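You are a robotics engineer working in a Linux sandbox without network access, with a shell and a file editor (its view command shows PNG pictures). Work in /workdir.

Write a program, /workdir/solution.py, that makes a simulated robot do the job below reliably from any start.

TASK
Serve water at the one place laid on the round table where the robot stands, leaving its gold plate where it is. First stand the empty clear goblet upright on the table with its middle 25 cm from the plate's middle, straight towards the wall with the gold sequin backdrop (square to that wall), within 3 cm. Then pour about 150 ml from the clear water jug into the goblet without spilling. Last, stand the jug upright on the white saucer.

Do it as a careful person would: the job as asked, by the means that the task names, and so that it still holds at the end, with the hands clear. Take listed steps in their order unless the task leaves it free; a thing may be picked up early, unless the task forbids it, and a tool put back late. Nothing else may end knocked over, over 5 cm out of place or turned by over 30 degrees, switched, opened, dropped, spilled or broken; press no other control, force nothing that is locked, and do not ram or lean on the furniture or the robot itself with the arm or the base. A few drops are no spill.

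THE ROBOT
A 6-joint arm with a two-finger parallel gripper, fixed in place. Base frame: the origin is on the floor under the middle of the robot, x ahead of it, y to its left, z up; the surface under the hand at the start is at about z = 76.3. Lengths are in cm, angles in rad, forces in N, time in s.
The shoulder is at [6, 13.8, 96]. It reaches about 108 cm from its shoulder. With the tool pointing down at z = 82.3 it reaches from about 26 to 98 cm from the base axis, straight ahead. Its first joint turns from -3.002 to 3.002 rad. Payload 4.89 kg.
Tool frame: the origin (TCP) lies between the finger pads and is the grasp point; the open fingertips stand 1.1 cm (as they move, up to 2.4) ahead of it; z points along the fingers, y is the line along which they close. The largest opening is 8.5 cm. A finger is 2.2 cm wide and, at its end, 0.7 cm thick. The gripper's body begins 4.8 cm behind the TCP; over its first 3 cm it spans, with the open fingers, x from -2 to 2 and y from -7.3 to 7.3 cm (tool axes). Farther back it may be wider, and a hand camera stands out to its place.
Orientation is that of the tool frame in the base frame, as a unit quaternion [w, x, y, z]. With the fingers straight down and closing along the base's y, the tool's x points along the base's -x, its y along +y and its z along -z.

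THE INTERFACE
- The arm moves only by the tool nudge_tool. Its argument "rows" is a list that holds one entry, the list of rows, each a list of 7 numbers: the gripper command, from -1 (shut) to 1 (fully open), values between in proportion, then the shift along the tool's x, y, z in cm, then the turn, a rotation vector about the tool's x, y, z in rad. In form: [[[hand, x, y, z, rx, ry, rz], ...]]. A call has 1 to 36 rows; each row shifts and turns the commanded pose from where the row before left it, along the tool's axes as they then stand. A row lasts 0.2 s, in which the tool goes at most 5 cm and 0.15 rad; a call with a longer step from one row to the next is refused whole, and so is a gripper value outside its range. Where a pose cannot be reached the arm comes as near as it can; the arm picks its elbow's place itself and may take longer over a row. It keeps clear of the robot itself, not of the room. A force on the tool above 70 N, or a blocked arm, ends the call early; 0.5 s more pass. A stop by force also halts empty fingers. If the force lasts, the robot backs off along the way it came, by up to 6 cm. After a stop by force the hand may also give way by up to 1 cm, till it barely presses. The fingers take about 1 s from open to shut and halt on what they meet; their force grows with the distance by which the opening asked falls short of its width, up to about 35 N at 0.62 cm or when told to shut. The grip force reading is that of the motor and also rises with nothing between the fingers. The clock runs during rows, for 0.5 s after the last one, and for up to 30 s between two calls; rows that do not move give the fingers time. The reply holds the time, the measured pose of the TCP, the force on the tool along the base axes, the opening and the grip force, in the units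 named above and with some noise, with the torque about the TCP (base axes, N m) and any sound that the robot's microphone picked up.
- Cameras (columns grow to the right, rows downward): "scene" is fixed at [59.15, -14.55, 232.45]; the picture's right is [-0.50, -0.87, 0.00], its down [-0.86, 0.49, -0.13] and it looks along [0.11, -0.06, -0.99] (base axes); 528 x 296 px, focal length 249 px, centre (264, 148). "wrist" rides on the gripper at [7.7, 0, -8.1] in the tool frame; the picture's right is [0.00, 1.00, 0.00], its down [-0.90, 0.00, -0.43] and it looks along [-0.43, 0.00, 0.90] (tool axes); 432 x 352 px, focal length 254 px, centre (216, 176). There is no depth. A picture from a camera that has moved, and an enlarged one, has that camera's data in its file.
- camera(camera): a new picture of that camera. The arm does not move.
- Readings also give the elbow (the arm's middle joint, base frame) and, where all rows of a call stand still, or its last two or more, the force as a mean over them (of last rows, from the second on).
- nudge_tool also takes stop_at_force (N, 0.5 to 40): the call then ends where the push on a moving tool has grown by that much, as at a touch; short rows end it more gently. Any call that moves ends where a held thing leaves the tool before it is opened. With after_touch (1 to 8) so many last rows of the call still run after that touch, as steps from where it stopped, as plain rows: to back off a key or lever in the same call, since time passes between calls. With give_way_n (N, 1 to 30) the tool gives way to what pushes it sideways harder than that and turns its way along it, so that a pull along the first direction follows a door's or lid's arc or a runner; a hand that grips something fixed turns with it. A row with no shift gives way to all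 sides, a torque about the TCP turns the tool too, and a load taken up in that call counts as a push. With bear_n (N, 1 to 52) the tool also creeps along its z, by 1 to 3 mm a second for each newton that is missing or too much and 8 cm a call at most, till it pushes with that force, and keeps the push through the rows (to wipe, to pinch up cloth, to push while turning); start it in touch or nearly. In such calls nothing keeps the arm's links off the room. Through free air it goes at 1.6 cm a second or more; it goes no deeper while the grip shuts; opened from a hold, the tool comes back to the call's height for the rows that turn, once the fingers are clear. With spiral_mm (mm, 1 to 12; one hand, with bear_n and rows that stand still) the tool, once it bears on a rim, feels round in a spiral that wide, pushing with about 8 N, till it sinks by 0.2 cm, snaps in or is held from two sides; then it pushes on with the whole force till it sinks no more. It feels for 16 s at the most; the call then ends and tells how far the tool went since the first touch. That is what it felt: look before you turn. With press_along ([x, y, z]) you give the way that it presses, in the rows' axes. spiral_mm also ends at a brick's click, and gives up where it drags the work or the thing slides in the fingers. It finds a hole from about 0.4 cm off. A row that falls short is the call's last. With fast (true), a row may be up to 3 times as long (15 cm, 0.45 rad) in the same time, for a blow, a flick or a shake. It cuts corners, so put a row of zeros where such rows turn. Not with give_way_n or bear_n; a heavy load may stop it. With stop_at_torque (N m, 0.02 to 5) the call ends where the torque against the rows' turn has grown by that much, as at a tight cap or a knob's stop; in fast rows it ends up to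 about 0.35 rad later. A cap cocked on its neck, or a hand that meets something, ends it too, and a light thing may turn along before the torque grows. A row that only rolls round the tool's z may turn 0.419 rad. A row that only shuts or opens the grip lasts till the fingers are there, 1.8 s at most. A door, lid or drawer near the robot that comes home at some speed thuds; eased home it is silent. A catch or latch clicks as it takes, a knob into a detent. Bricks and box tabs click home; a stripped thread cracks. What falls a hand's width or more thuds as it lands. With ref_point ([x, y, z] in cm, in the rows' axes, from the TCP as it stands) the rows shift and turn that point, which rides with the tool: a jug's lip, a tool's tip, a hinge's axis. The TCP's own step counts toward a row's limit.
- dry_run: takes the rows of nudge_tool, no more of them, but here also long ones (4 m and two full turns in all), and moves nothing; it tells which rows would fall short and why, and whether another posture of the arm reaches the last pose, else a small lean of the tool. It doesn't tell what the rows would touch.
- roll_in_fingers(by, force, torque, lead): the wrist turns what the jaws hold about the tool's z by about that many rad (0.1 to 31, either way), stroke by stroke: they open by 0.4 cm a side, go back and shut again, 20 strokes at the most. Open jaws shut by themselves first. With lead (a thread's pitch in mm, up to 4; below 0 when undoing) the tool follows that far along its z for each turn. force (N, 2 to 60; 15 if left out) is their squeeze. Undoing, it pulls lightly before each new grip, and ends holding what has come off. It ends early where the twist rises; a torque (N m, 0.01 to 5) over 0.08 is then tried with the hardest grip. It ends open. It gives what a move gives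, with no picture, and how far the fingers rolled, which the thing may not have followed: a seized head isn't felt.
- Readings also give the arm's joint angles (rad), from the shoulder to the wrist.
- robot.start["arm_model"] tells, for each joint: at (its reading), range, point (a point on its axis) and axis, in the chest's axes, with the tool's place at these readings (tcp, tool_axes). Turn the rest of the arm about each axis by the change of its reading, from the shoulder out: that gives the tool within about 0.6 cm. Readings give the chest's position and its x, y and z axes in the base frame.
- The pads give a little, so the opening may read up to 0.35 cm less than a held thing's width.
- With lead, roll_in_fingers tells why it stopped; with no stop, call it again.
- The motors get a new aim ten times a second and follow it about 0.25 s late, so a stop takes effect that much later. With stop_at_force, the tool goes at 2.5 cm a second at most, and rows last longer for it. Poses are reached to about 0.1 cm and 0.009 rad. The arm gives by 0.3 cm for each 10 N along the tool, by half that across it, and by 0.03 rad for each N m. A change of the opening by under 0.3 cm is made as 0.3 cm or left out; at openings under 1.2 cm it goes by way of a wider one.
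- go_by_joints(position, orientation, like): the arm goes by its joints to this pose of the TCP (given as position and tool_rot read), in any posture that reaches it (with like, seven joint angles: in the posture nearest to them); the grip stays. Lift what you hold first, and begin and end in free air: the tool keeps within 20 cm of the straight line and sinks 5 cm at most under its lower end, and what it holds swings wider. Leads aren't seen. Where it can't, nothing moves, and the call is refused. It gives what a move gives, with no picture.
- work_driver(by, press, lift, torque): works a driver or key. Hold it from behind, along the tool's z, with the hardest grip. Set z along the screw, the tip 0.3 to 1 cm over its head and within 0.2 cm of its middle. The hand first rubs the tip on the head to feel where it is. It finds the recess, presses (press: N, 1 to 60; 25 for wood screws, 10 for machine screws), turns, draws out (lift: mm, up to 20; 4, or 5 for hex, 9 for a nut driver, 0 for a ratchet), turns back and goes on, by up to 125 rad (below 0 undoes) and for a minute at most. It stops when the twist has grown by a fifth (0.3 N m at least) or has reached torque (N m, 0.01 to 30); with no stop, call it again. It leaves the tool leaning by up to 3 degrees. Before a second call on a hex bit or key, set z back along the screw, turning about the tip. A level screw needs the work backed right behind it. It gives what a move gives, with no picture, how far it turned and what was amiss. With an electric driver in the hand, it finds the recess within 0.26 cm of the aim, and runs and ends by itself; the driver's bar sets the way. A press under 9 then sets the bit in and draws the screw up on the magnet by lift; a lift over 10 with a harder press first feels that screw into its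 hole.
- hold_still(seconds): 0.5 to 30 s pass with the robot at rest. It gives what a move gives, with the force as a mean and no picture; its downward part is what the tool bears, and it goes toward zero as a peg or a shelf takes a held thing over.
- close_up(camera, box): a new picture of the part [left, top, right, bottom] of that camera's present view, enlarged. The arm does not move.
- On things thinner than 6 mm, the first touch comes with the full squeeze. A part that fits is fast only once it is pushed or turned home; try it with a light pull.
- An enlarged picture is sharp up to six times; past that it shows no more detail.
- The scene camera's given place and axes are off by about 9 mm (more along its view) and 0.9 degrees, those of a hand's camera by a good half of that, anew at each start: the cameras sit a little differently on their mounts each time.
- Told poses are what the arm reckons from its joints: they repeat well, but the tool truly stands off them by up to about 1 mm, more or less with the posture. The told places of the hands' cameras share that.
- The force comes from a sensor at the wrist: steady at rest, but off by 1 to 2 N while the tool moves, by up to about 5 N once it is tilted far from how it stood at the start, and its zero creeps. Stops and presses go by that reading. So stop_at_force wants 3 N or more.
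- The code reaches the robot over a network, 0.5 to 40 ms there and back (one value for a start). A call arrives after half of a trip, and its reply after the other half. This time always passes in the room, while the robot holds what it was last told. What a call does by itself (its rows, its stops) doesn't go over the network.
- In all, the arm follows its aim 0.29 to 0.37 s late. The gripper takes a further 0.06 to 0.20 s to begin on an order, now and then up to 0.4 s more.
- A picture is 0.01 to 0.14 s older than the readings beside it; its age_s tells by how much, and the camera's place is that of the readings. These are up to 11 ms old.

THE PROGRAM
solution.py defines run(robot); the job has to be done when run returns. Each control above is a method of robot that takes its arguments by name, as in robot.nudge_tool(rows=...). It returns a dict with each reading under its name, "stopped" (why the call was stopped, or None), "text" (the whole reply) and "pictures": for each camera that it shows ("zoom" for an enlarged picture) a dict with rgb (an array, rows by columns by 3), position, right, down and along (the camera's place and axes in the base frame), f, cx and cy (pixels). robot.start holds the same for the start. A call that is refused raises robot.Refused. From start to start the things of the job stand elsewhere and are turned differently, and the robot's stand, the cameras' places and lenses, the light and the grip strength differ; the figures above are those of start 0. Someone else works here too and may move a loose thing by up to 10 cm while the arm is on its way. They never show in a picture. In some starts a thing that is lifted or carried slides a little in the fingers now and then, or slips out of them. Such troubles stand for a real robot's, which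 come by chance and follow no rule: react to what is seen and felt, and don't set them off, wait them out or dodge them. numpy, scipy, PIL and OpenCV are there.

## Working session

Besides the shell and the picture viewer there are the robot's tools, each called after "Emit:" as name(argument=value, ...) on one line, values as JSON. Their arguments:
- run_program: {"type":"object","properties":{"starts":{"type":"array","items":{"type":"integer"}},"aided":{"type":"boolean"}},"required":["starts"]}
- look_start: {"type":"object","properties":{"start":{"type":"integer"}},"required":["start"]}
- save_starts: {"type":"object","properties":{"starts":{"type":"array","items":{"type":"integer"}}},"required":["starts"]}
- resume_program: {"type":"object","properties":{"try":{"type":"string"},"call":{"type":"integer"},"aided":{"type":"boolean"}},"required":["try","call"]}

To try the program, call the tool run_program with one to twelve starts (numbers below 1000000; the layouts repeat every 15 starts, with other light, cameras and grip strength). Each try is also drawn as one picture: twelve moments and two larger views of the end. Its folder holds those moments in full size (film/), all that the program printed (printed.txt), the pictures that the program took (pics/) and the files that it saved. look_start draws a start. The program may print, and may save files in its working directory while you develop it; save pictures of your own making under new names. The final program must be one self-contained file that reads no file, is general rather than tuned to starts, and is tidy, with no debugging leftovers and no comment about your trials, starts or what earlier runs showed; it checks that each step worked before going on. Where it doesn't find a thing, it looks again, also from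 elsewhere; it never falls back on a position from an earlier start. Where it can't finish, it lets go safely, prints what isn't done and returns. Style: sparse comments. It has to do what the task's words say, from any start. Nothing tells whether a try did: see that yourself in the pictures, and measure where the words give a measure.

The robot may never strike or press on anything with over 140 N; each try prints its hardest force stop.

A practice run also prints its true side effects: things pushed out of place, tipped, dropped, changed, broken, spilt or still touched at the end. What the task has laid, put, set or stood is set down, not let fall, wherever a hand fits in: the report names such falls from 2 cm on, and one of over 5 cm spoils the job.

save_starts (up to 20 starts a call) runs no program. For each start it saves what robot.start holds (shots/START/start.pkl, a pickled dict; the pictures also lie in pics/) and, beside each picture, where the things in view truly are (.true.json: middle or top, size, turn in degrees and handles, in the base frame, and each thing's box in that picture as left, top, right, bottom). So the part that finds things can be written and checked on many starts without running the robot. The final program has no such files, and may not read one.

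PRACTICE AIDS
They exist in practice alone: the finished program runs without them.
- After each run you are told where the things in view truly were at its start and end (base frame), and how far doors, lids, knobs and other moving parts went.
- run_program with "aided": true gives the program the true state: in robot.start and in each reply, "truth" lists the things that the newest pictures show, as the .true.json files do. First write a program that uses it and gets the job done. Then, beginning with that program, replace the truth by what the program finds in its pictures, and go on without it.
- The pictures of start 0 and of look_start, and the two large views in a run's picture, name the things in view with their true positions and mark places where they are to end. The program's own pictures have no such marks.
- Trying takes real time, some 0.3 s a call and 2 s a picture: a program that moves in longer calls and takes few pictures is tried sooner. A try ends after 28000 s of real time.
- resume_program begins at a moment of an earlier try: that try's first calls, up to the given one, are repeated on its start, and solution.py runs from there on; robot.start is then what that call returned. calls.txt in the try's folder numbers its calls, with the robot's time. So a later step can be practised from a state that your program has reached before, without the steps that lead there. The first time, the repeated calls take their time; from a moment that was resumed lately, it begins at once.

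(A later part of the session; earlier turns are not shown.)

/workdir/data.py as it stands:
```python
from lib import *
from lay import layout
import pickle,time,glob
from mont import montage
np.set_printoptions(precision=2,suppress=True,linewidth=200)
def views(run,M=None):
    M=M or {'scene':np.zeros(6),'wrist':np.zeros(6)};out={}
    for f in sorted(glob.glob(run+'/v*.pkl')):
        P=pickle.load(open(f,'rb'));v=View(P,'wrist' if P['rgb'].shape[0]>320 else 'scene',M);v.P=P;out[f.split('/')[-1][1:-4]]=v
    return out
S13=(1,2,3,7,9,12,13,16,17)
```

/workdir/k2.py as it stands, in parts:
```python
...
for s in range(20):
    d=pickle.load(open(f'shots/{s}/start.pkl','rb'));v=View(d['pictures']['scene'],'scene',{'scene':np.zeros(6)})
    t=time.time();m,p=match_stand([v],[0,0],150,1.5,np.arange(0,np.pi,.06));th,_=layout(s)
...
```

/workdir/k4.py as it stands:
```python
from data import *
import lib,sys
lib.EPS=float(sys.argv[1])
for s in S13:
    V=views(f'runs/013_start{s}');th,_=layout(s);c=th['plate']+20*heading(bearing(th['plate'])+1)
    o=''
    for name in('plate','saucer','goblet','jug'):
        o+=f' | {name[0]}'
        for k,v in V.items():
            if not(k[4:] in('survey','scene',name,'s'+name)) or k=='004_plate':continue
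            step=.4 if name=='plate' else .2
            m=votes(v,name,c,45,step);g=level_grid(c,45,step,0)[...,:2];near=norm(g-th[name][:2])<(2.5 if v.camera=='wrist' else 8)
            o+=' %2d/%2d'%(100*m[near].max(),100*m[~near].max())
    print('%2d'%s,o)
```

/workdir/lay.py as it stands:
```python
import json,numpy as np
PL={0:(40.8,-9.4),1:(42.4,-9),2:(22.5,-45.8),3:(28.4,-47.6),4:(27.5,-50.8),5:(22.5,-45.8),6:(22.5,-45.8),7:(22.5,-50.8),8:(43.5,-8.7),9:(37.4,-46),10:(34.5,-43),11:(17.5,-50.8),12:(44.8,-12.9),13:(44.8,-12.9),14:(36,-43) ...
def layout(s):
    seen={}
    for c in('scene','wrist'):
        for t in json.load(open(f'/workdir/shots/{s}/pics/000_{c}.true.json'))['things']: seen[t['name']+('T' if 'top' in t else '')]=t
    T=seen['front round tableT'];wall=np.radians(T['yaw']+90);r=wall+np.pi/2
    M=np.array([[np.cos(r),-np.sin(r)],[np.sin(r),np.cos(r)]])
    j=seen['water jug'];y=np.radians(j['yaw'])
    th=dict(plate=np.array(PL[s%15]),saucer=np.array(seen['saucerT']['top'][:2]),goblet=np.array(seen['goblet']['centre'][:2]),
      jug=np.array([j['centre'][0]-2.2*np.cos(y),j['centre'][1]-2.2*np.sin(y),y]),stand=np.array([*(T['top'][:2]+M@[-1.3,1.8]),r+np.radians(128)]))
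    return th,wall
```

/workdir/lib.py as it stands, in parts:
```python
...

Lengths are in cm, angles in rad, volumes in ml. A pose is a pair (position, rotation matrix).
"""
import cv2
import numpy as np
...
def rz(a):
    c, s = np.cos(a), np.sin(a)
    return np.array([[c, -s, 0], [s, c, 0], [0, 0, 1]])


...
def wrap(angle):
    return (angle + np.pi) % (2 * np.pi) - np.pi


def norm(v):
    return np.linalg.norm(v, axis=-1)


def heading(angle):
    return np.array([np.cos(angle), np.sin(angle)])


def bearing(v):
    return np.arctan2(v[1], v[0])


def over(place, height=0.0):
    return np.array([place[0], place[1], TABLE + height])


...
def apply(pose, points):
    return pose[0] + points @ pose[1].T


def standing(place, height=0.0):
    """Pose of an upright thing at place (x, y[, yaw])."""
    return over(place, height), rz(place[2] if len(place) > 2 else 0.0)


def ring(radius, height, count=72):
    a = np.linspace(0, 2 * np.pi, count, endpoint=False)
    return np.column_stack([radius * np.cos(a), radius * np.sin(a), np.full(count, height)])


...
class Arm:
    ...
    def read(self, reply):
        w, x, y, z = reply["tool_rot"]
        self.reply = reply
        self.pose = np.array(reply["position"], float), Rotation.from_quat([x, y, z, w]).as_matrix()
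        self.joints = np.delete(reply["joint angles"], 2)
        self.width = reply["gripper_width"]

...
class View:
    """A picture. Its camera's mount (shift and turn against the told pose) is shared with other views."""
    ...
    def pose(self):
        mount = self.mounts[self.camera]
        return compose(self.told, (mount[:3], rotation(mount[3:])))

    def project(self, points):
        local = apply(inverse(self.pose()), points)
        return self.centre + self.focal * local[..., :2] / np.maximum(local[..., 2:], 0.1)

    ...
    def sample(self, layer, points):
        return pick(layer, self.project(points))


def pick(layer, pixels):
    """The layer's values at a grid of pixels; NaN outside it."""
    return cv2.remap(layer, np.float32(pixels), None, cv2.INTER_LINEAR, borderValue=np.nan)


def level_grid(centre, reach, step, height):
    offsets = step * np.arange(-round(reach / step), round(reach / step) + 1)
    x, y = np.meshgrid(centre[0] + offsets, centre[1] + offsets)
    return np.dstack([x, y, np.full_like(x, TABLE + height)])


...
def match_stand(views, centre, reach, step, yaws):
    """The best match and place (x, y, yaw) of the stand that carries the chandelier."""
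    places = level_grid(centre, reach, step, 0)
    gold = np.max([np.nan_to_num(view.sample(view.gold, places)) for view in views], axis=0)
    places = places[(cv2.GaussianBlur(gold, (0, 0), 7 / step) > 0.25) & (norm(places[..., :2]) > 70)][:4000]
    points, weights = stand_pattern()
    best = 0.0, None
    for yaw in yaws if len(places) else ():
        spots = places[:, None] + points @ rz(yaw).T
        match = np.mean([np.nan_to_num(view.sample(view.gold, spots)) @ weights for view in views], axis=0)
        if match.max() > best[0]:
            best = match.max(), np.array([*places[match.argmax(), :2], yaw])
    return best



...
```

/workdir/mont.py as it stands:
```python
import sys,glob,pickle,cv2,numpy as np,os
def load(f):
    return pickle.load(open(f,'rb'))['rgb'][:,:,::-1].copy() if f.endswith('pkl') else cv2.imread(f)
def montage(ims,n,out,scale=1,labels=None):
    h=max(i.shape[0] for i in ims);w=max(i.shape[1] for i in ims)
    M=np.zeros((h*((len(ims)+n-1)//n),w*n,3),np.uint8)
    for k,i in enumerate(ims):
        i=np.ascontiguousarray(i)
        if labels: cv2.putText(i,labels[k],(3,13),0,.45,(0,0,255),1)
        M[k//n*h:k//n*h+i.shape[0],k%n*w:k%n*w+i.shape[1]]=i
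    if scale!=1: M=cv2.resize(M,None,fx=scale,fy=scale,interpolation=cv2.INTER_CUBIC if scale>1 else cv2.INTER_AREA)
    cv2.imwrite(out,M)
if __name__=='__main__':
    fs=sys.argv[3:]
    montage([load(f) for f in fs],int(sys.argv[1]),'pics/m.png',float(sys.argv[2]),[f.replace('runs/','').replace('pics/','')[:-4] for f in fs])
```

View /workdir/pics/m.png

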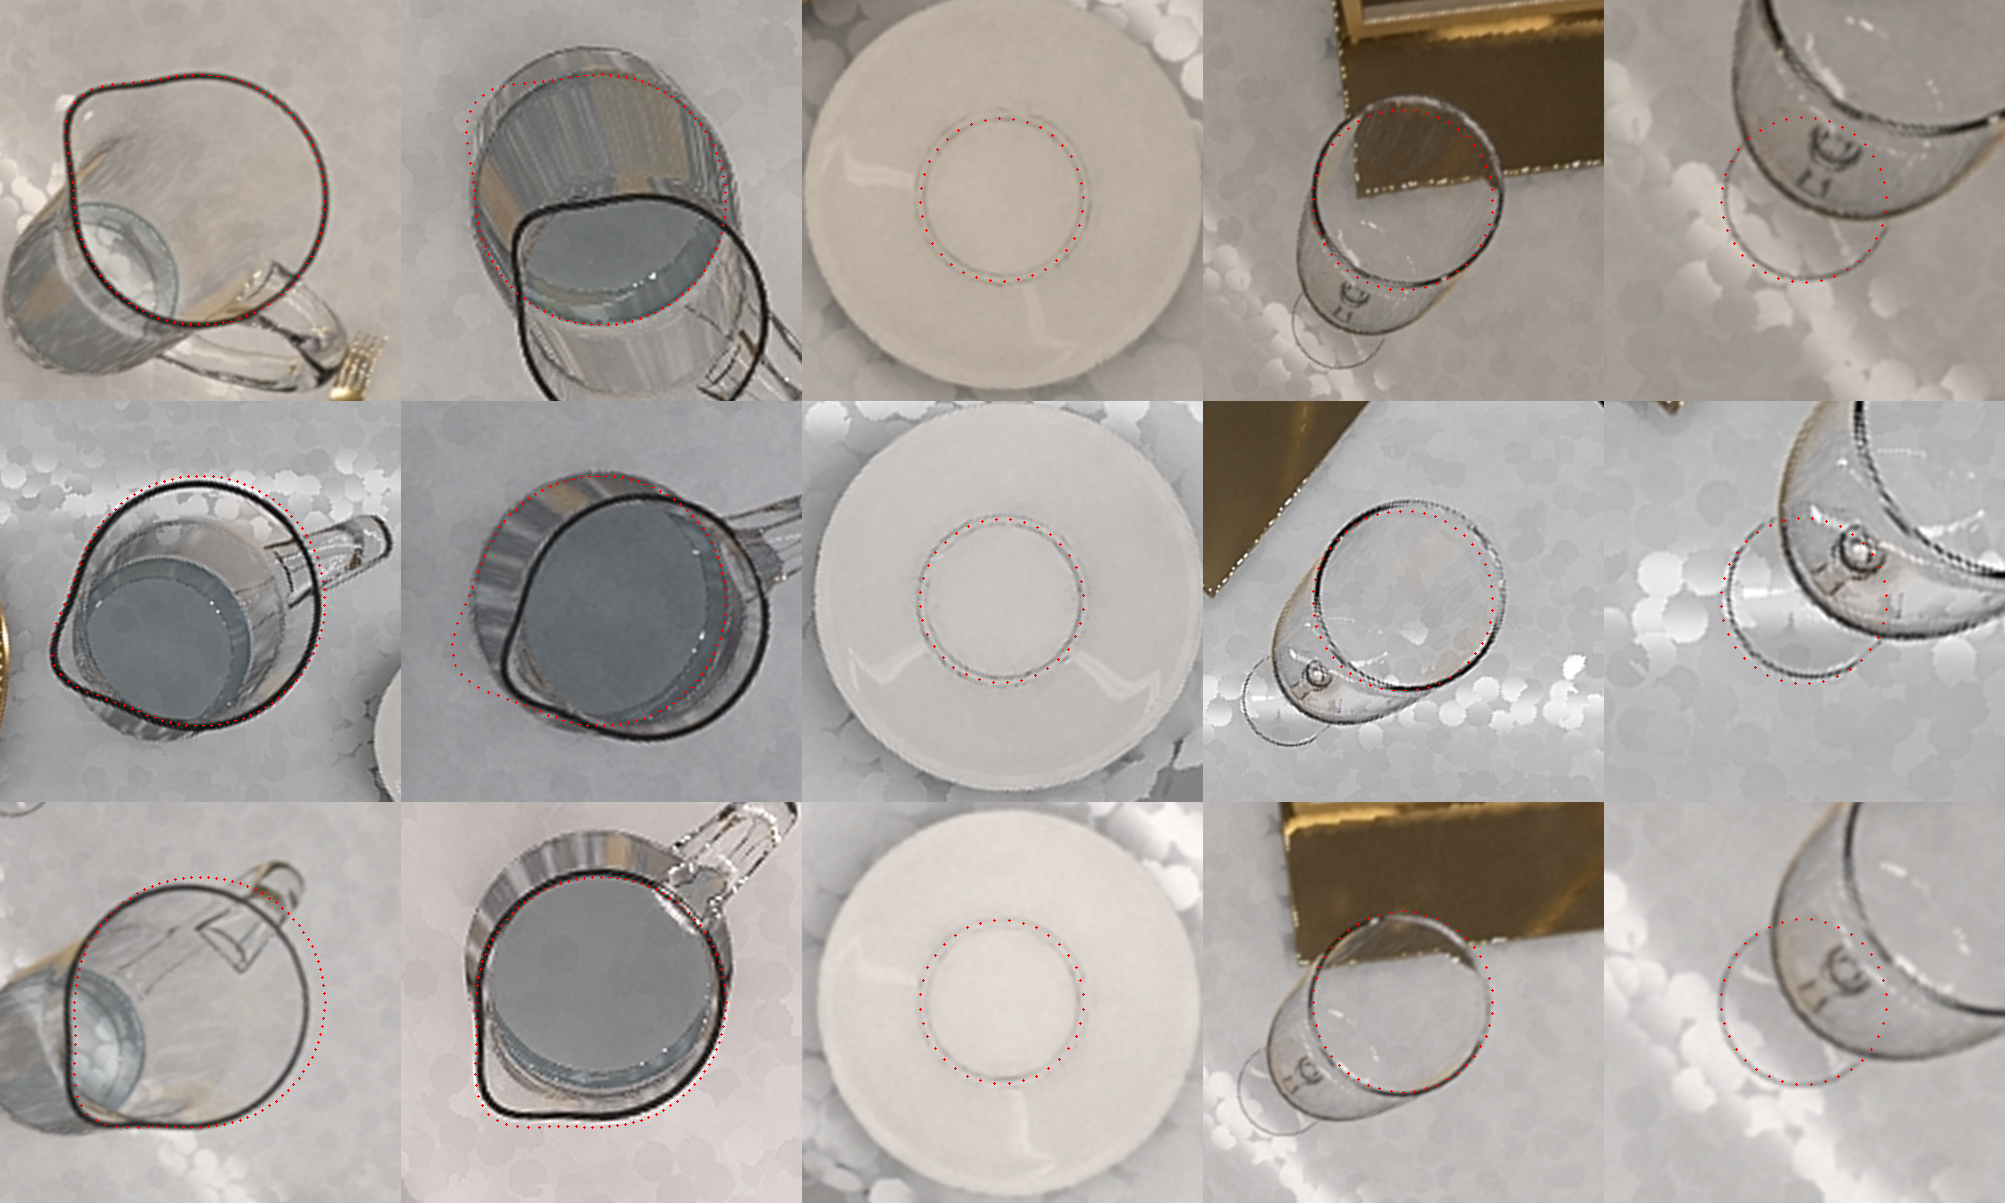

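```bash
cd /workdir && sed -i 's/^import cv2$/from collections import namedtuple\n\nimport cv2/' src/a_core.py && cat > src/f_outline.py <<'E'
# ---------------------------------------------------------------- outlines

def jug_rim():
    rim = ring(4.9, 20.9, 96)
    from_spout = np.arctan2(rim[:, 1], -rim[:, 0])
    rim[:, :2] *= 1 + 0.265 * np.exp(-(from_spout[:, None] / 0.35) ** 2)
    return rim


Outline = namedtuple("Outline", "curve kind contrast slack")
OUTLINES = {
    "plate": [Outline(ring(16.6, 1.6), "gold", 0.1, 0.08)],
    "saucer": [Outline(ring(7.47, 1.9), "edge", 0.05, 0.08), Outline(ring(3.27, 0.6, 30), "line", 0.02, 0.25)],
    "goblet": [Outline(ring(3.63, 14.75, 48), "line", 0.1, 0.08), Outline(ring(3.25, 0.15, 30), "line", 0.07, 0.1)],
    "jug": [Outline(jug_rim(), "line", 0.25, 0.06)]}


def across(curve):
    """Unit normals of a closed plane curve, pointing outwards."""
    along = np.roll(curve, -1, axis=0) - np.roll(curve, 1, axis=0)
    normals = along[:, ::-1] * [1, -1] / (norm(along)[:, None] + 1e-9)
    return normals * np.sign(np.sum(normals * (curve - curve.mean(axis=0))))


def layer_for(view, kind, scale):
    """The picture, reduced to what marks an outline of that kind."""
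    if kind == "line":
        size = 2 * int(max(3, 0.4 * scale)) + 1
        return cv2.morphologyEx(view.light, cv2.MORPH_BLACKHAT, np.ones((size, size)))
    return 0.2 * view.gold if kind == "gold" else view.light + 5 * np.minimum(view.warmth, 0.03)


def contours(view, outline, grid, step):
    """The clear contours on a level grid, as vectors at twice their normal's angle."""
    scale = view.scale(grid.mean(axis=(0, 1)))
    layer = cv2.GaussianBlur(layer_for(view, outline.kind, scale), (0, 0), max(0.5 * step * scale, 0.3))
    dy, dx = np.nan_to_num(np.gradient(view.sample(layer, grid)))
    tensor = cv2.GaussianBlur(np.dstack([dx * dx - dy * dy, 2 * dx * dy, dx * dx + dy * dy]), (0, 0), 1.0)
    return tensor[..., :2] / (tensor[..., 2:] + (EPS * outline.contrast) ** 2)

EPS=.2
def votes(view, name, centre, reach, step):
    """How well the thing's outlines match the view, for each place of a grid."""
    matches = []
    for outline in OUTLINES[name]:
        circle = ring(np.median(norm(outline.curve[:, :2])), 0, 360)[:, :2]
        cells = np.rint(circle / step).astype(int)
        pad = cells.max()
        grid = level_grid(centre, step * (round(reach / step) + pad), step, outline.curve[0, 2])
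        field = contours(view, outline, grid, step)
        kernel = np.zeros((2 * pad + 1, 2 * pad + 1, 2))
        np.add.at(kernel, (cells[:, 1] + pad, cells[:, 0] + pad), heading(2 * bearing(circle.T)).T / len(circle))
        matches.append(sum(cv2.filter2D(field[..., i], -1, kernel[..., i]) for i in (0, 1))[pad:-pad, pad:-pad])
    return np.average(matches, axis=0, weights=[len(outline.curve) for outline in OUTLINES[name]])


E
cat src/[a-f]_*.py > lib.py;python3 k4.py .15;python3 k4.py .3
```

```text
 1  | p 25/17 34/24 62/23 94/37 92/36 | s 89/51 36/36 78/34 89/28 84/32 | g 51/44 50/30 77/41 75/31 54/20 | j 58/34  0/31 73/32 82/26 80/34
 2  | p 35/15 72/37 93/11 92/53 92/32 | s 80/58 56/51 79/48 87/42 85/36 | g 48/43 44/34 54/47 70/35 51/22 | j 64/25 56/34 77/41 85/33 72/22
 3  | p 50/18 85/32 93/19 92/38 93/34 | s 74/55 66/49 77/48 87/42 88/49 | g 41/28 48/35 47/36 63/35 61/24 | j 66/45 39/36 65/43 80/52 80/28
 7  | p 34/31 93/65 93/12 92/85 94/63 | s 78/61 44/44 79/47 89/47 84/32 | g 37/39 52/41 69/37 72/23 62/25 | j 79/33 68/37 70/28 82/32 84/54
 9  | p 74/47 81/35 85/20 93/45 93/31 | s 74/48 74/55 76/45 87/42 83/24 | g 38/25 43/35 47/30 52/32 53/25 | j 48/42 51/31 43/37 54/40 80/32
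12  | p 34/15 59/26 70/16 94/33 94/33 | s 90/57 16/31 83/47 88/23 86/31 | g 52/40 52/26 61/35 61/24 52/21 | j 62/30  0/33 67/30 82/15 80/23
13  | p 30/16 58/24 87/18 93/36 93/31 | s 81/57 41/44 82/42 87/39 83/28 | g 54/43 46/34 85/43 86/31 59/35 | j 61/29 38/30 77/36 84/20 81/22
16  | p 24/19 36/28 74/26 93/51 92/53 | s 85/56 69/36 81/38 88/35 83/30 | g 51/43 54/31 45/41 57/23 53/24 | j 70/36  0/32 77/33 84/24 83/55
17  | p 29/16 74/36 74/55 92/37 94/33 | s 79/61 71/62 62/35 78/34 86/37 | g 37/50 50/40 42/28 50/30 54/24 | j 77/26 76/33 48/43 59/29 79/27
 1  | p 22/14 30/16 54/17 83/26 80/25 | s 83/47 33/33 74/32 86/27 79/29 | g 42/34 39/25 71/34 70/29 48/17 | j 39/23  0/26 60/23 75/22 71/27
 2  | p 30/12 63/26 81/ 9 79/43 78/23 | s 73/53 52/49 75/44 84/38 80/34 | g 41/31 33/28 49/40 65/33 46/18 | j 43/18 40/30 67/31 78/25 56/19
 3  | p 44/15 74/23 79/14 79/25 80/24 | s 68/52 63/46 70/45 83/40 85/47 | g 39/25 40/30 37/30 57/32 55/21 | j 51/38 31/31 42/25 66/35 73/22
 7  | p 29/23 82/44 80/10 79/66 83/42 | s 72/59 42/44 75/43 87/44 80/24 | g 36/34 44/33 63/33 67/21 54/21 | j 67/26 60/31 53/24 73/26 77/47
 9  | p 65/33 71/25 65/16 82/34 82/22 | s 67/44 69/49 70/40 84/38 78/22 | g 33/21 33/27 39/24 46/28 47/20 | j 30/38 31/28 31/24 46/28 68/26
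12  | p 29/12 52/19 61/13 83/23 83/23 | s 85/52 15/29 78/44 85/21 82/29 | g 42/33 40/22 56/30 56/22 48/20 | j 42/20  0/26 47/22 71/10 70/19
13  | p 26/12 50/18 76/15 82/25 81/22 | s 76/53 38/38 78/37 84/37 79/27 | g 43/30 34/28 77/37 79/28 50/26 | j 39/21 25/23 64/31 76/17 68/17
16  | p 21/13 32/20 64/19 80/35 79/36 | s 81/53 65/33 76/35 84/33 78/29 | g 46/34 46/24 39/35 52/19 51/22 | j 54/23  0/27 63/25 76/21 76/45
17  | p 25/12 64/26 47/41 80/26 83/23 | s 74/58 68/61 57/31 73/31 82/35 | g 35/41 43/34 37/26 46/28 49/22 | j 63/23 65/29 37/32 49/23 68/23
```

```bash
cd /workdir && sed -i 's/(EPS \* outline.contrast)/(0.15 * outline.contrast)/; s/^EPS=.2$//; s/ring(3.25, 0.15, 30)/ring(3.25, 0.15, 42)/' src/f_outline.py && cat > src/g_fit.py <<'E'
class Sighting:
    """Where a view shows the outlines of a thing that is within reach (cm) of a pose."""

    def __init__(self, view, name, pose, reach):
        self.view = view
        self.count = sum(len(outline.curve) for outline in OUTLINES[name])
        parts = [self.follow(outline, apply(pose, outline.curve), reach) for outline in OUTLINES[name]]
        self.points, self.pixels, self.normals, self.slack = map(np.concatenate, zip(*parts))

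    def follow(self, outline, points, reach):
        scale = self.view.scale(points.mean(axis=0))
        pixels = self.view.project(points)
        normals = across(pixels)
        width, limit = max(1.0, 0.1 * scale), max(reach * scale, 2.5)
        offsets = np.arange(-limit - 3 * width, limit + 3 * width, width / 4)
        spots = pixels[:, None] + offsets[:, None] * normals[:, None]
        along = width * (normals[:, ::-1] * [1, -1])[:, None]
        layer = layer_for(self.view, outline.kind, scale)
        profile = np.mean([pick(layer, spots + t * along) for t in (-1.5, 0, 1.5)], axis=0)
        order = 2 if outline.kind == "line" else 1
        strength = np.nan_to_num(-4 ** order * gaussian_filter1d(profile, 4, order=order))
        strength *= np.clip(1 - 0.4 * (offsets / limit) ** 2, 0, 1)
        best = offsets[strength.argmax(axis=1)]
        clear = (strength.max(axis=1) > 0.15 * outline.contrast) & (np.abs(best) < limit)
        slack = np.full(len(points), max(0.5, outline.slack * scale))
        return [part[clear] for part in (outline.curve, pixels + best[:, None] * normals, normals, slack)]

    def misfit(self, pose):
        """How far each point is seen from where the pose puts it; strays level off at 2."""
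        off = np.sum((self.view.project(apply(pose, self.points)) - self.pixels) * self.normals, axis=1) / self.slack
        return off / np.hypot(1, off / 2)

    def support(self, pose):
        """The share of the outlines that is seen where the pose puts it."""
        return np.sum(np.abs(self.misfit(pose)) < 1) / self.count


def fit_outlines(views, name, pose_of, start, doubt):
    """Adjusts the values from which pose_of makes a thing's pose, until its outlines fit the views."""
    def misfit(x):
        return np.concatenate([sighting.misfit(pose_of(start + x * doubt)) for sighting in sightings] + [x])

    change = np.zeros(len(start))
    for reach in (0.8, 0.5, 0.5):
        sightings = [Sighting(view, name, pose_of(start + change * doubt), reach) for view in views]
        change = least_squares(misfit, change, ftol=1e-4).x
    return start + change * doubt, sightings


def rim_darkness(view, poses):
    """For each pose of the jug, how dark a line the view shows along its rim."""
    spots = np.array([apply(pose, OUTLINES["jug"][0].curve) for pose in poses])
    scale = view.scale(spots[0, 0])
    layer = cv2.GaussianBlur(np.minimum(layer_for(view, "line", scale), 0.6), (0, 0), 0.2 * scale)
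    return np.nan_to_num(view.sample(layer, spots)).mean(axis=1)


def sight(view, name, place):
    """Fits a standing thing to one view. Returns its place (x, y, yaw), the support and the sighting."""
    place = np.append(place, 0.0)
    if name == "jug":
        shifts = level_grid(place, 0.3, 0.3, 0)[..., :2].reshape(-1, 2)
        places = [[*shift, yaw] for shift in shifts for yaw in np.arange(-np.pi, np.pi, 0.07)]
        place = places[rim_darkness(view, map(standing, places)).argmax()]
    values, (sighting,) = fit_outlines([view], name, lambda x: standing(x[:3], x[3]),
                                       np.append(place, 0.0), [1, 1, 0.2, 0.5])
    return values[:3], sighting.support(standing(values[:3], values[3])), sighting


def peaks(match, count, apart):
    match = match.copy()
    for _ in range(count):
        column, row = cv2.minMaxLoc(match)[3]
        yield row, column
        cv2.circle(match, (column, row), apart, -9, -1)


E
cat src/[a-g]_*.py > lib.py; cat > k8.py <<'E'
from data import *
for s in S13:
    V=views(f'runs/013_start{s}');th,_=layout(s);c=th['plate']+20*heading(bearing(th['plate'])+1)
    o=''
    for name in('plate','saucer','goblet','jug'):
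        o+=f' | {name[0]}'
        for k,v in V.items():
            if not(k[4:] in('survey','scene',name,'s'+name)) or k=='004_plate':continue
            step=.4 if name=='plate' else .2
            m=votes(v,name,c,45,step);g=level_grid(c,45,step,0)[...,:2];near=norm(g-th[name][:2])<(2.5 if v.camera=='wrist' else 8)
            p,sup,_=sight(v,name,g[next(peaks(m*near,1,1))])
            far=norm(g-p[:2])>2.5
            o+=' %2d/%2d'%(100*sup,100*max(sight(v,name,g[q])[1] for q in peaks(m*far,4,10)))
            if name=='jug':o+='(%d)'%np.degrees(wrap(p[2]-th['jug'][2]))
    print('%2d'%s,o)
E
time python3 k8.py
```

```text
 1  | p 25/26 37/16 63/63 95/97 91/88 | s 100/64 47/29 98/26 99/23 98/19 | g 55/35 74/26 58/40 62/31 63/14 | j 95/30(0)  0/25(142) 100/46(0) 100/52(0) 98/28(-1)
 2  | p 36/36 77/76 98/98 93/97 100/100 | s 97/59 52/55 98/29 100/16 99/23 | g 50/48 60/23 67/23 77/22 68/21 | j 96/22(-1) 70/25(-22) 100/56(0) 98/43(0) 88/15(0)
 3  | p 51/50 84/84 98/98 97/97 95/95 | s 89/62 73/34 99/42 98/23 100/27 | g 51/30 68/45 38/37 45/28 78/17 | j 95/22(-2) 42/25(-46) 96/53(2) 100/40(1) 97/20(0)
 7  | p 34/34 100/100 100/100 81/84 100/100 | s 97/68 40/63 99/24 100/23 98/14 | g 45/31 68/28 57/24 64/21 78/24 | j 93/31(-1) 94/29(0) 100/50(-1) 96/35(0) 100/36(0)
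 9  | p 77/77 81/87 90/91 95/98 98/97 | s 92/54 81/60 98/33 100/30 95/15 | g 41/41 61/41 65/36 80/23 68/28 | j 80/25(-1) 81/26(0) 61/43(80) 72/70(0) 100/31(0)
12  | p 34/33 62/62 70/72 100/100 98/100 | s 100/73 29/26 100/34 100/15 99/21 | g 52/41 80/14 44/32 50/24 65/18 | j 95/29(0)  0/20(-147) 100/41(0) 97/39(0) 100/20(0)
13  | p 31/31 52/54 86/90 100/100 100/100 | s 99/63 42/45 100/38 99/17 97/18 | g 51/32 68/27 75/26 75/18 68/24 | j 90/27(0) 50/22(-77) 100/33(-1) 91/31(0) 100/22(0)
16  | p 25/22 37/18 80/81 97/95 97/97 | s 100/59 72/31 100/27 100/27 95/19 | g 54/35 78/33 66/41 57/24 64/21 | j 100/30(-1)  0/20(142) 100/57(0) 93/46(0) 98/27(-1)
17  | p 27/29 75/73 87/97 94/94 100/100 | s 96/57 78/68 92/38 94/30 99/21 | g 37/32 72/42 68/67 74/73 74/21 | j 97/23(-1) 95/23(-2) 67/41(124) 58/58(1) 90/27(0)
real	0m28.745s
user	0m28.560s
sys	0m0.467s
```

```bash
cd /workdir && python3 - <<'E'
s=open('src/a_core.py').read()
s=s.replace('''def standing(place, height=0.0):
    """Pose of an upright thing at place (x, y[, yaw])."""
    return over(place, height), rz(place[2] if len(place) > 2 else 0.0)
''','''def standing(place, lift=0.0):
    return over(place, place[3] + lift), rz(place[2])


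def apart(a, b):
    return norm(a[:2] - b[:2])
''').replace("A pose is a pair (position, rotation matrix).","A pose is a pair (position, rotation matrix).\nThe place of an upright thing is (x, y, yaw, height of its foot over the table).")
open('src/a_core.py','w').write(s)
s=open('src/e_view.py').read()
s=s.replace("np.array([*places[match.argmax(), :2], yaw])","np.array([*places[match.argmax(), :2], yaw, 0])").replace("and place (x, y, yaw) of","and place of")
s+='''def match_backdrop(view):
    """The length (pixels) of the gold band's level edges in the view, and the bearing square to its wall."""
    rise = np.gradient(cv2.GaussianBlur(view.gold, (0, 0), 1.0), axis=0)
    rows, columns = np.nonzero(np.abs(rise) > 0.03)
    rays = view.rays(np.column_stack([columns, rows]))
    best = 0.0, None
    for yaw in np.arange(-np.pi, np.pi, 0.005):
        depth = rays[:, :2] @ heading(yaw)
        edges = np.histogram(np.arctan2(rays[:, 2], depth), 800, (-0.8, 0.8), weights=rise[rows, columns])[0]
        edges = 5 * gaussian_filter1d(edges, 1.5)
        length = np.sqrt(max(-edges.min() * edges.max(), 0))
        if length > best[0]:
            best = length, yaw
    return best


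'''
open('src/e_view.py','w').write(s)
s=open('src/f_outline.py').read()
s=s.replace("step, outline.curve[0, 2])","step, centre[3] + outline.curve[0, 2])")
open('src/f_outline.py','w').write(s)
s=open('src/g_fit.py').read()
i=s.index('def sight(');j=s.index('def peaks')
s=s[:i]+'''def sight(view, name, place):
    """Fits a standing thing to one view. Returns its place, the support and the sighting."""
    if name == "jug":
        shifts = level_grid(place, 0.3, 0.3, 0)[..., :2].reshape(-1, 2)
        places = np.array([[*shift, yaw, place[3]] for shift in shifts for yaw in np.arange(-np.pi, np.pi, 0.07)])
        place = places[rim_darkness(view, map(standing, places)).argmax()]
    place, (sighting,) = fit_outlines([view], name, standing, place, [1, 1, 0.2, 0.5])
    return place, sighting.support(standing(place)), sighting


'''+s[j:].replace('apart','spacing')
open('src/g_fit.py','w').write(s)
E
cat > src/h_eyes.py <<'E'
# ---------------------------------------------------------------- keeping track of the things

MOUNT_DOUBT = {"wrist": [0.5] * 3 + [0.007] * 3, "scene": [0.6, 0.6, 1.0] + [0.012] * 3}
SURE_SUPPORT = {"plate": 0.5, "saucer": 0.65, "goblet": 0.5, "jug": 0.62}


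class Eyes:
    """Finds the things, and learns from them how the two cameras sit on their mounts."""

    def __init__(self, robot):
        self.robot = robot
        self.mounts = {camera: np.zeros(6) for camera in MOUNT_DOUBT}
        self.error = {"wrist": 1.6, "scene": 9.0}
        self.first = {camera: View(robot.start["pictures"][camera], camera, self.mounts) for camera in MOUNT_DOUBT}
        self.things = {}
        self.records = []

    def picture(self, camera="wrist"):
        return View(self.robot.camera(camera=camera)["pictures"][camera], camera, self.mounts)

    def enlarged(self, target, radius):
        """The scene camera's picture of a ball round the target."""
        scene = self.first["scene"]
        half = scene.size * min(1.15 * radius * scene.scale(target) / scene.size[1], 0.5)
        middle = np.clip(scene.project(target), half, scene.size - half)
        box = [float(edge) for edge in (*(middle - half), *(middle + half))]
        return View(self.robot.close_up(camera="scene", box=box)["pictures"]["zoom"], "scene", self.mounts)

    def find(self, name, views, near, reach, witnesses=1):
        """Looks for a thing within reach of a place. Notes its place if enough of the views show it."""
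        step = 0.4 if name == "plate" else 0.2
        grid = level_grid(near, reach, step, 0)[..., :2]
        matches = [votes(view, name, near, reach, step) for view in views]
        errors = [self.error[view.camera] for view in views]
        total = sum(0.2 * match + cv2.dilate(match, np.ones((2 * int(error / step) + 1,) * 2))
                    for match, error in zip(matches, errors))
        candidates = []
        for peak in peaks(total, 3, int(3 / step)):
            seen = []
            for view, match, error in zip(views, matches, errors):
                spot = grid[next(peaks(match - (norm(grid - grid[peak]) > 1.5 * error), 1, 1))]
                place, support, sighting = sight(view, name, np.array([*spot, 0, near[3]]))
                if support > 0.8 * SURE_SUPPORT[name] and apart(place, spot) < 1.5:
                    seen.append((support, place, sighting))
            candidates.append(seen)
        seen = max(candidates, key=lambda seen: sum(entry[0] for entry in seen))
        if len(seen) < witnesses or max(entry[0] for entry in seen) < SURE_SUPPORT[name]:
            return False
        place = max(seen, key=lambda entry: entry[0])[1]
        self.note(name, np.append(place[:3], near[3]), [s for _, p, s in seen if abs(wrap(p[2] - place[2])) < 0.12])
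        return True

    def note(self, name, place, sightings):
        def misfit(x):
            pose = standing(place + [*x, 0])
            return np.concatenate([s.misfit(pose) / self.error[s.view.camera] for s in sightings] + [x])

        place = self.things[name] = place + [*least_squares(misfit, np.zeros(3)).x, 0]
        error = min(self.error[sighting.view.camera] for sighting in sightings)
        for known, old, earlier in self.records:
            if known == name and apart(old, place) < error and abs(wrap(old[2] - place[2])) < 0.05:
                earlier += sightings
                return
        self.records.append((name, place, sightings))

    def calibrate(self, error):
        """Fits both mounts and the things' places to all sightings so far."""
        def settle(x):
            for values, new in zip(unknowns, np.split(start + x * doubt, cuts)):
                values[:] = new

        def misfit(x):
            settle(x)
            prior = np.concatenate([start[:12] / doubt[:12] + x[:12], 0.1 * x[12:]])
            return np.concatenate([0.4 * s.misfit(standing(place), lenient) for _, place, sightings in self.records
                                   for s in sightings] + [prior])

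        unknowns = [*self.mounts.values()] + [place[:3] for _, place, _ in self.records]
        cuts = np.cumsum([len(values) for values in unknowns])
        doubt = np.concatenate([*MOUNT_DOUBT.values()] + [[1, 1, 0.1]] * len(self.records))
        for lenient in (20, 2):
            start = np.concatenate(unknowns)
            settle(least_squares(misfit, np.zeros(len(start)), ftol=1e-4, max_nfev=25).x)
        self.things.update({name: place for name, place, _ in self.records})
        self.error.update({s.view.camera: error for _, _, sightings in self.records for s in sightings})


E
python3 - <<'E'
s=open('/workdir/src/g_fit.py').read()
s=s.replace('''    def misfit(self, pose):
        """How far each point is seen from where the pose puts it; strays level off at 2."""''','''    def misfit(self, pose, most=2):
        """How far each point is seen from where the pose puts it, levelling off for strays."""''').replace("off / 2)","off / most)")
open('/workdir/src/g_fit.py','w').write(s)
E
sed -i 's/lenient/most/g' src/h_eyes.py
cat src/[a-h]_*.py > lib.py; cat > k9.py <<'E'
from data import *
import sys
class R:pass
N=('plate','saucer','goblet','jug')
for s in S13:
    r=R();r.start=pickle.load(open(f'shots/{s}/start.pkl','rb'));e=Eyes(r);V=views(f'runs/013_start{s}',e.mounts);th,w=layout(s);t=time.time()
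    def rep(tag):print(s,tag,*[(e.things[n][:len(th[n])]-th[n]) for n in N if n in e.things],round(time.time()-t,1))
    S=[V['000_survey'],V['001_survey'],V['003_scene']];c=np.array([*(th['stand'][:2]*.62),0,0])
    ok=[e.find('plate',S,c,50,2)];e.calibrate(1.6);rep('a')
    ok+=[e.find(n,S,c,50,2) for n in N[1:]];e.calibrate(1.2);rep('b')
    ok+=[e.find('plate',[V[k]],e.things['plate'],12) for k in('005_plate','006_plate')[:int(sys.argv[1])]]
    ok+=[e.find(n,[v for k,v in V.items() if k[4:] in(n,'s'+n)],e.things[n],12) for n in N[1:]];e.calibrate(.6);rep('c')
    m,st=match_stand([V['001_survey']],th['stand'],6,.4,th['stand'][2]+np.arange(-.16,.16,.015))
    l,y=match_backdrop(V['002_wall'])
    print('   ',all(ok),len(e.records),e.mounts['wrist']*([1]*3+[57]*3),e.mounts['scene']*([1]*3+[57]*3),'stand',round(m,2),st[:3]-th['stand'],'wall',round(l),np.degrees(wrap(y-w)).round(1))
E
python3 k9.py 2;python3 k9.py 0 | grep ' c '
```

```text
1 a 0.2
1 b [ 0.07 -0.21] [ 0.02 -0.22] [ 0.05 -0.43 -0.01] 1.8
1 c [0.01 0.06] [-0.    0.06] [-0.13 -0.15 -0.01] 2.3
2 c [0.16 0.13] [0.14 0.22] [0.2  0.11] [ 0.38  0.14 -6.28] 2.6
3 c [ 0.03 -0.04] [ 0.02 -0.12] [-0.   -0.13] [ 0.23 -0.08 -0.01] 2.6
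7 c [ 0.06 -0.07] [0.14 0.02] [ 0.12 -0.06] [-0.08  0.03 -0.01] 2.5
9 c [ 0.13 -0.02] [-0.14 -0.04] [-0.12  0.  ] [-0.15  0.13 -0.01] 2.5
12 c [0.14 0.02] [0.27 0.14] [0.23 0.11] [ 0.1   0.26 -0.  ] 2.3
13 c [ 0.16 -0.08] [0.27 0.08] [ 0.22 -0.05] [0.14 0.14 0.  ] 2.4
16 c [-0.23  0.1 ] [-0.12  0.2 ] [-0.4  -0.03 -0.01] 2.2
17 c [ 6.02 -2.14] [-0.02  0.2 ] [-0.03  0.19] [ 0.15  0.16 -0.02] 2.1Traceback (most recent call last):
  File "/workdir/k9.py", line 11, in <module>
    ok+=[e.find('plate',[V[k]],e.things['plate'],12) for k in('005_plate','006_plate')[:int(sys.argv[1])]]
                               ~~~~~~~~^^^^^^^^^
KeyError: 'plate'
```

```bash
cd /workdir && sed -i 's/place = max(seen, key=lambda entry: entry\[0\])\[1\]/place = max(seen, key=lambda entry: entry[0] \/ self.error[entry[2].view.camera])[1]/; s/for most in (20, 2)/for most in (200, 2)/' src/h_eyes.py && cat src/[a-h]_*.py > lib.py && sed -i "s/e.find('plate',S,c,50,2)/e.find('plate',S,c,50,1)/" k9.py && python3 k9.py 2;python3 k9.py 1 | grep ' c '
```

```text
1 a [-1.13 -0.64] 0.2
1 b [ 0.05 -0.19] [ 0.1 -0.2] [ 0.01 -0.26] [ 0.   -0.42 -0.01] 1.8
1 c [ 0.04 -0.01] [0.06 0.11] [0.04 0.09] [-0.12 -0.08 -0.01] 2.6
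    True 6 [-0.69 -0.18  0.53  0.06  0.22 -0.08] [ 0.11 -0.25 -0.44  0.4  -0.19  0.22] stand 0.62 [-0.4   0.   -0.01] wall 117 1.9
2 a [ 0.47 -0.4 ] 0.2
2 b [ 0.19 -0.23] [ 0.38 -0.19] [ 0.23 -0.32] [ 0.65 -0.26 -0.02] 1.8
2 c [-0.02  0.02] [ 0.04 -0.01] [-0.01 -0.05] [ 0.23 -0.05 -0.01] 2.5
    True 6 [ 0.11  0.42 -0.77  0.06  0.17 -0.02] [-0.3  -0.5  -0.81  0.1   0.26 -0.48] stand 0.63 [-0.4   0.4  -0.01] wall 105 1.7
3 a [0.07 0.13] 0.2
3 b [ 0.11 -0.02] [ 0.07 -0.03] [ 0.12 -0.01] [ 0.31  0.02 -0.02] 1.8
3 c [-0.02 -0.09] [-0.01 -0.13] [-0.05 -0.11] [ 0.18 -0.08 -0.01] 2.6
    True 6 [ 0.07 -0.39  0.86  0.01  0.12  0.17] [-0.26  0.08 -1.59 -0.31  0.7  -0.44] stand 0.61 [-0.4  -0.4  -0.01] wall 123 1.7
7 a [ 0.12 -1.21] 0.2
7 b [ 0.25 -0.16] [0.42 0.07] [ 0.42 -0.1 ] [ 0.12  0.08 -0.02] 1.8
7 c [-0.08  0.05] [-0.06  0.04] [-0.1  0. ] [-0.27  0.11 -0.02] 2.5
    True 5 [ 0.03  0.72 -0.18 -0.61 -0.15  0.45] [-0.42  0.02 -2.16  0.08  1.28 -0.47] stand 0.62 [-0.4   0.   -0.01] wall 116 1.4
9 a [-0.1   0.22] 0.2
9 b [-0.08 -0.02] [-0.05 -0.05] [-0.05 -0.04] [-0.02  0.08 -0.01] 1.8
9 c [-0.08  0.01] [-0.12 -0.03] [-0.11  0.01] [-0.11  0.13 -0.01] 2.4
    True 6 [-0.18 -0.24  0.13  0.26  0.18  0.04] [-0.  0.  0. -0. -0. -0.] stand 0.62 [0.   0.   0.02] wall 119 1.7
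12 a [ 0.62 -0.01] 0.2
12 b [ 0.01 -0.02] [0.17 0.01] [ 0.1  -0.01] [ 0.05  0.08 -0.  ] 1.7
12 c [0.09 0.02] [0.22 0.01] [0.1  0.01] [ 0.05  0.1  -0.  ] 2.4
    True 4 [ 0.5  -0.2   0.02 -0.47 -0.25 -0.02] [ 0.36 -0.17 -0.51  0.14  0.52  0.12] stand 0.62 [-0.8   0.   -0.02] wall 118 2.2
13 a [-0.16 -0.08] 0.2
13 b [-0.03 -0.14] [ 0.17 -0.1 ] [ 0.08 -0.19] [ 0.04 -0.02  0.  ] 1.8
13 c [ 0.05 -0.06] [ 0.15 -0.  ] [ 0.09 -0.06] [0.01 0.09 0.01] 2.5
    True 5 [-0.02 -0.09 -0.46  0.29 -0.12 -0.2 ] [ 0.03 -0.35 -0.27  0.32  0.22 -0.21] stand 0.62 [-0.8   0.   -0.02] wall 115 1.4
16 a [1.33 2.25] 0.2
16 b [-0.03  0.09] [-0.09  0.11] [0.01 0.16] [-0.22 -0.03 -0.01] 1.8
16 c [-0.1  -0.12] [-0.07  0.04] [-0.02  0.05] [-0.22 -0.09 -0.01] 2.5
    True 6 [-1.03 -0.69  0.73 -0.49  0.19  0.26] [-0.26 -0.33  0.43  0.57  0.66 -0.1 ] stand 0.65 [ 0.4 -0.4  0. ] wall 122 1.7
17 a [0.13 0.57] 0.2
17 b [-0.36  0.2 ] [-0.36 -0.13] [-0.54  0.07] [-0.19 -0.13 -0.03] 1.8
17 c [-0.07  0.2 ] [-0.06  0.11] [-0.13  0.13] [ 0.05  0.07 -0.17] 2.5
    True 7 [ 0.15 -0.29 -0.25 -0.   -0.02 -0.56] [-0. -0. -0.  0.  0.  0.] stand 0.62 [0.   0.   0.02] wall 125 1.4
1 c [ 0.07 -0.03] [0.04 0.08] [0.04 0.06] [-0.12 -0.12 -0.01] 2.5
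2 c [0.22 0.  ] [0.13 0.19] [0.17 0.08] [ 0.38  0.11 -0.01] 2.5
3 c [ 0.02 -0.12] [ 0.01 -0.11] [-0.   -0.11] [ 0.22 -0.07 -0.01] 2.6
7 c [-0.   -0.04] [0.06 0.05] [ 0.03 -0.01] [-0.16  0.08 -0.02] 2.5
9 c [-0.08  0.  ] [-0.12 -0.04] [-0.11 -0.  ] [-0.12  0.12 -0.01] 2.4
12 c [0.01 0.07] [0.17 0.07] [0.1  0.11] [ 0.    0.17 -0.  ] 2.3
13 c [0.14 0.01] [0.26 0.  ] [ 0.2  -0.12] [0.13 0.07 0.  ] 2.3
16 c [-0.17 -0.18] [-0.15  0.07] [-0.06  0.13] [-0.31 -0.05 -0.01] 2.3
17 c [-0.32  0.29] [-0.06 -0.12] [-0.23 -0.06] [ 0.01 -0.15 -0.17] 2.3
```

```bash
cd /workdir && cat > k10.py <<'E'
from data import *
ims=[]
for s in (1,7,17):
    V=views(f'runs/013_start{s}');th,w=layout(s);view=V['002_wall']
    view.mounts['wrist']={1:np.array([0,0,0,0.06,.22,-.08]),7:np.array([0,0,0,-.61,-.15,.45]),17:np.array([0,0,0,0,0,-.56])}[s]/57
    u=np.arange(1.1,-.2,-.001);z=np.arange(.2,-.35,-.002);n=heading(w);l=heading(w+np.pi/2)
    X=view.pose()[0]+100*np.dstack([n[0]+u[None]*l[0]+0*z[:,None],n[1]+u[None]*l[1]+0*z[:,None],z[:,None]+0*u[None]])
    im=cv2.remap(view.P['rgb'][...,::-1].copy(),np.float32(view.project(X)),None,1);im[::20,::4]=(0,255,0);ims.append(im)
montage(ims,1,'pics/m.png')
V=views(f'runs/013_start17');th,w=layout(17)
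for k in('003_scene','009_sjug','010_jug','000_survey'):
  for n in('plate','jug'):
    v=V[k];c=np.array([*th[n][:2],0,0]);m=votes(v,n,c,9,.2);g=level_grid(c,9,.2,0)[...,:2];p=g[next(peaks(m,1,1))];print(k,n,p,sight(v,n,np.array([*p,0,0]))[:2],th[n])
E
python3 k10.py
```

```text
003_scene plate [ 30.1 -47.4] (array([ 29.42, -47.79,   0.27,   0.12]), np.float64(0.8333333333333334)) [ 22.5 -45.8]
003_scene jug [ 58.4  -53.38] (array([ 57.75, -53.07,  -0.75,  -0.87]), np.float64(0.4895833333333333)) [ 53.6  -51.98   3.11]
009_sjug plate [ 28.1 -47.8] (array([ 28.76, -47.56,  -0.28,  -0.27]), np.float64(0.4444444444444444)) [ 22.5 -45.8]
009_sjug jug [ 59.   -53.78] (array([ 55.85, -52.6 ,   3.12,  -1.98]), np.float64(0.59375)) [ 53.6  -51.98   3.11]
010_jug plate [ 22.3 -45.2] (array([ 22.62, -45.21,   0.15,  -0.17]), np.float64(0.19444444444444445)) [ 22.5 -45.8]
010_jug jug [ 53.   -51.58] (array([ 53.63, -51.82,  -3.18,  -0.43]), np.float64(0.90625)) [ 53.6  -51.98   3.11]
000_survey plate [ 22.3 -44.8] (array([ 22.43, -44.87,  -0.12,  -0.11]), np.float64(0.3194444444444444)) [ 22.5 -45.8]
000_survey jug [ 53.6  -51.18] (array([ 53.46, -51.66,   3.07,  -0.51]), np.float64(0.9791666666666666)) [ 53.6  -51.98   3.11]
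```

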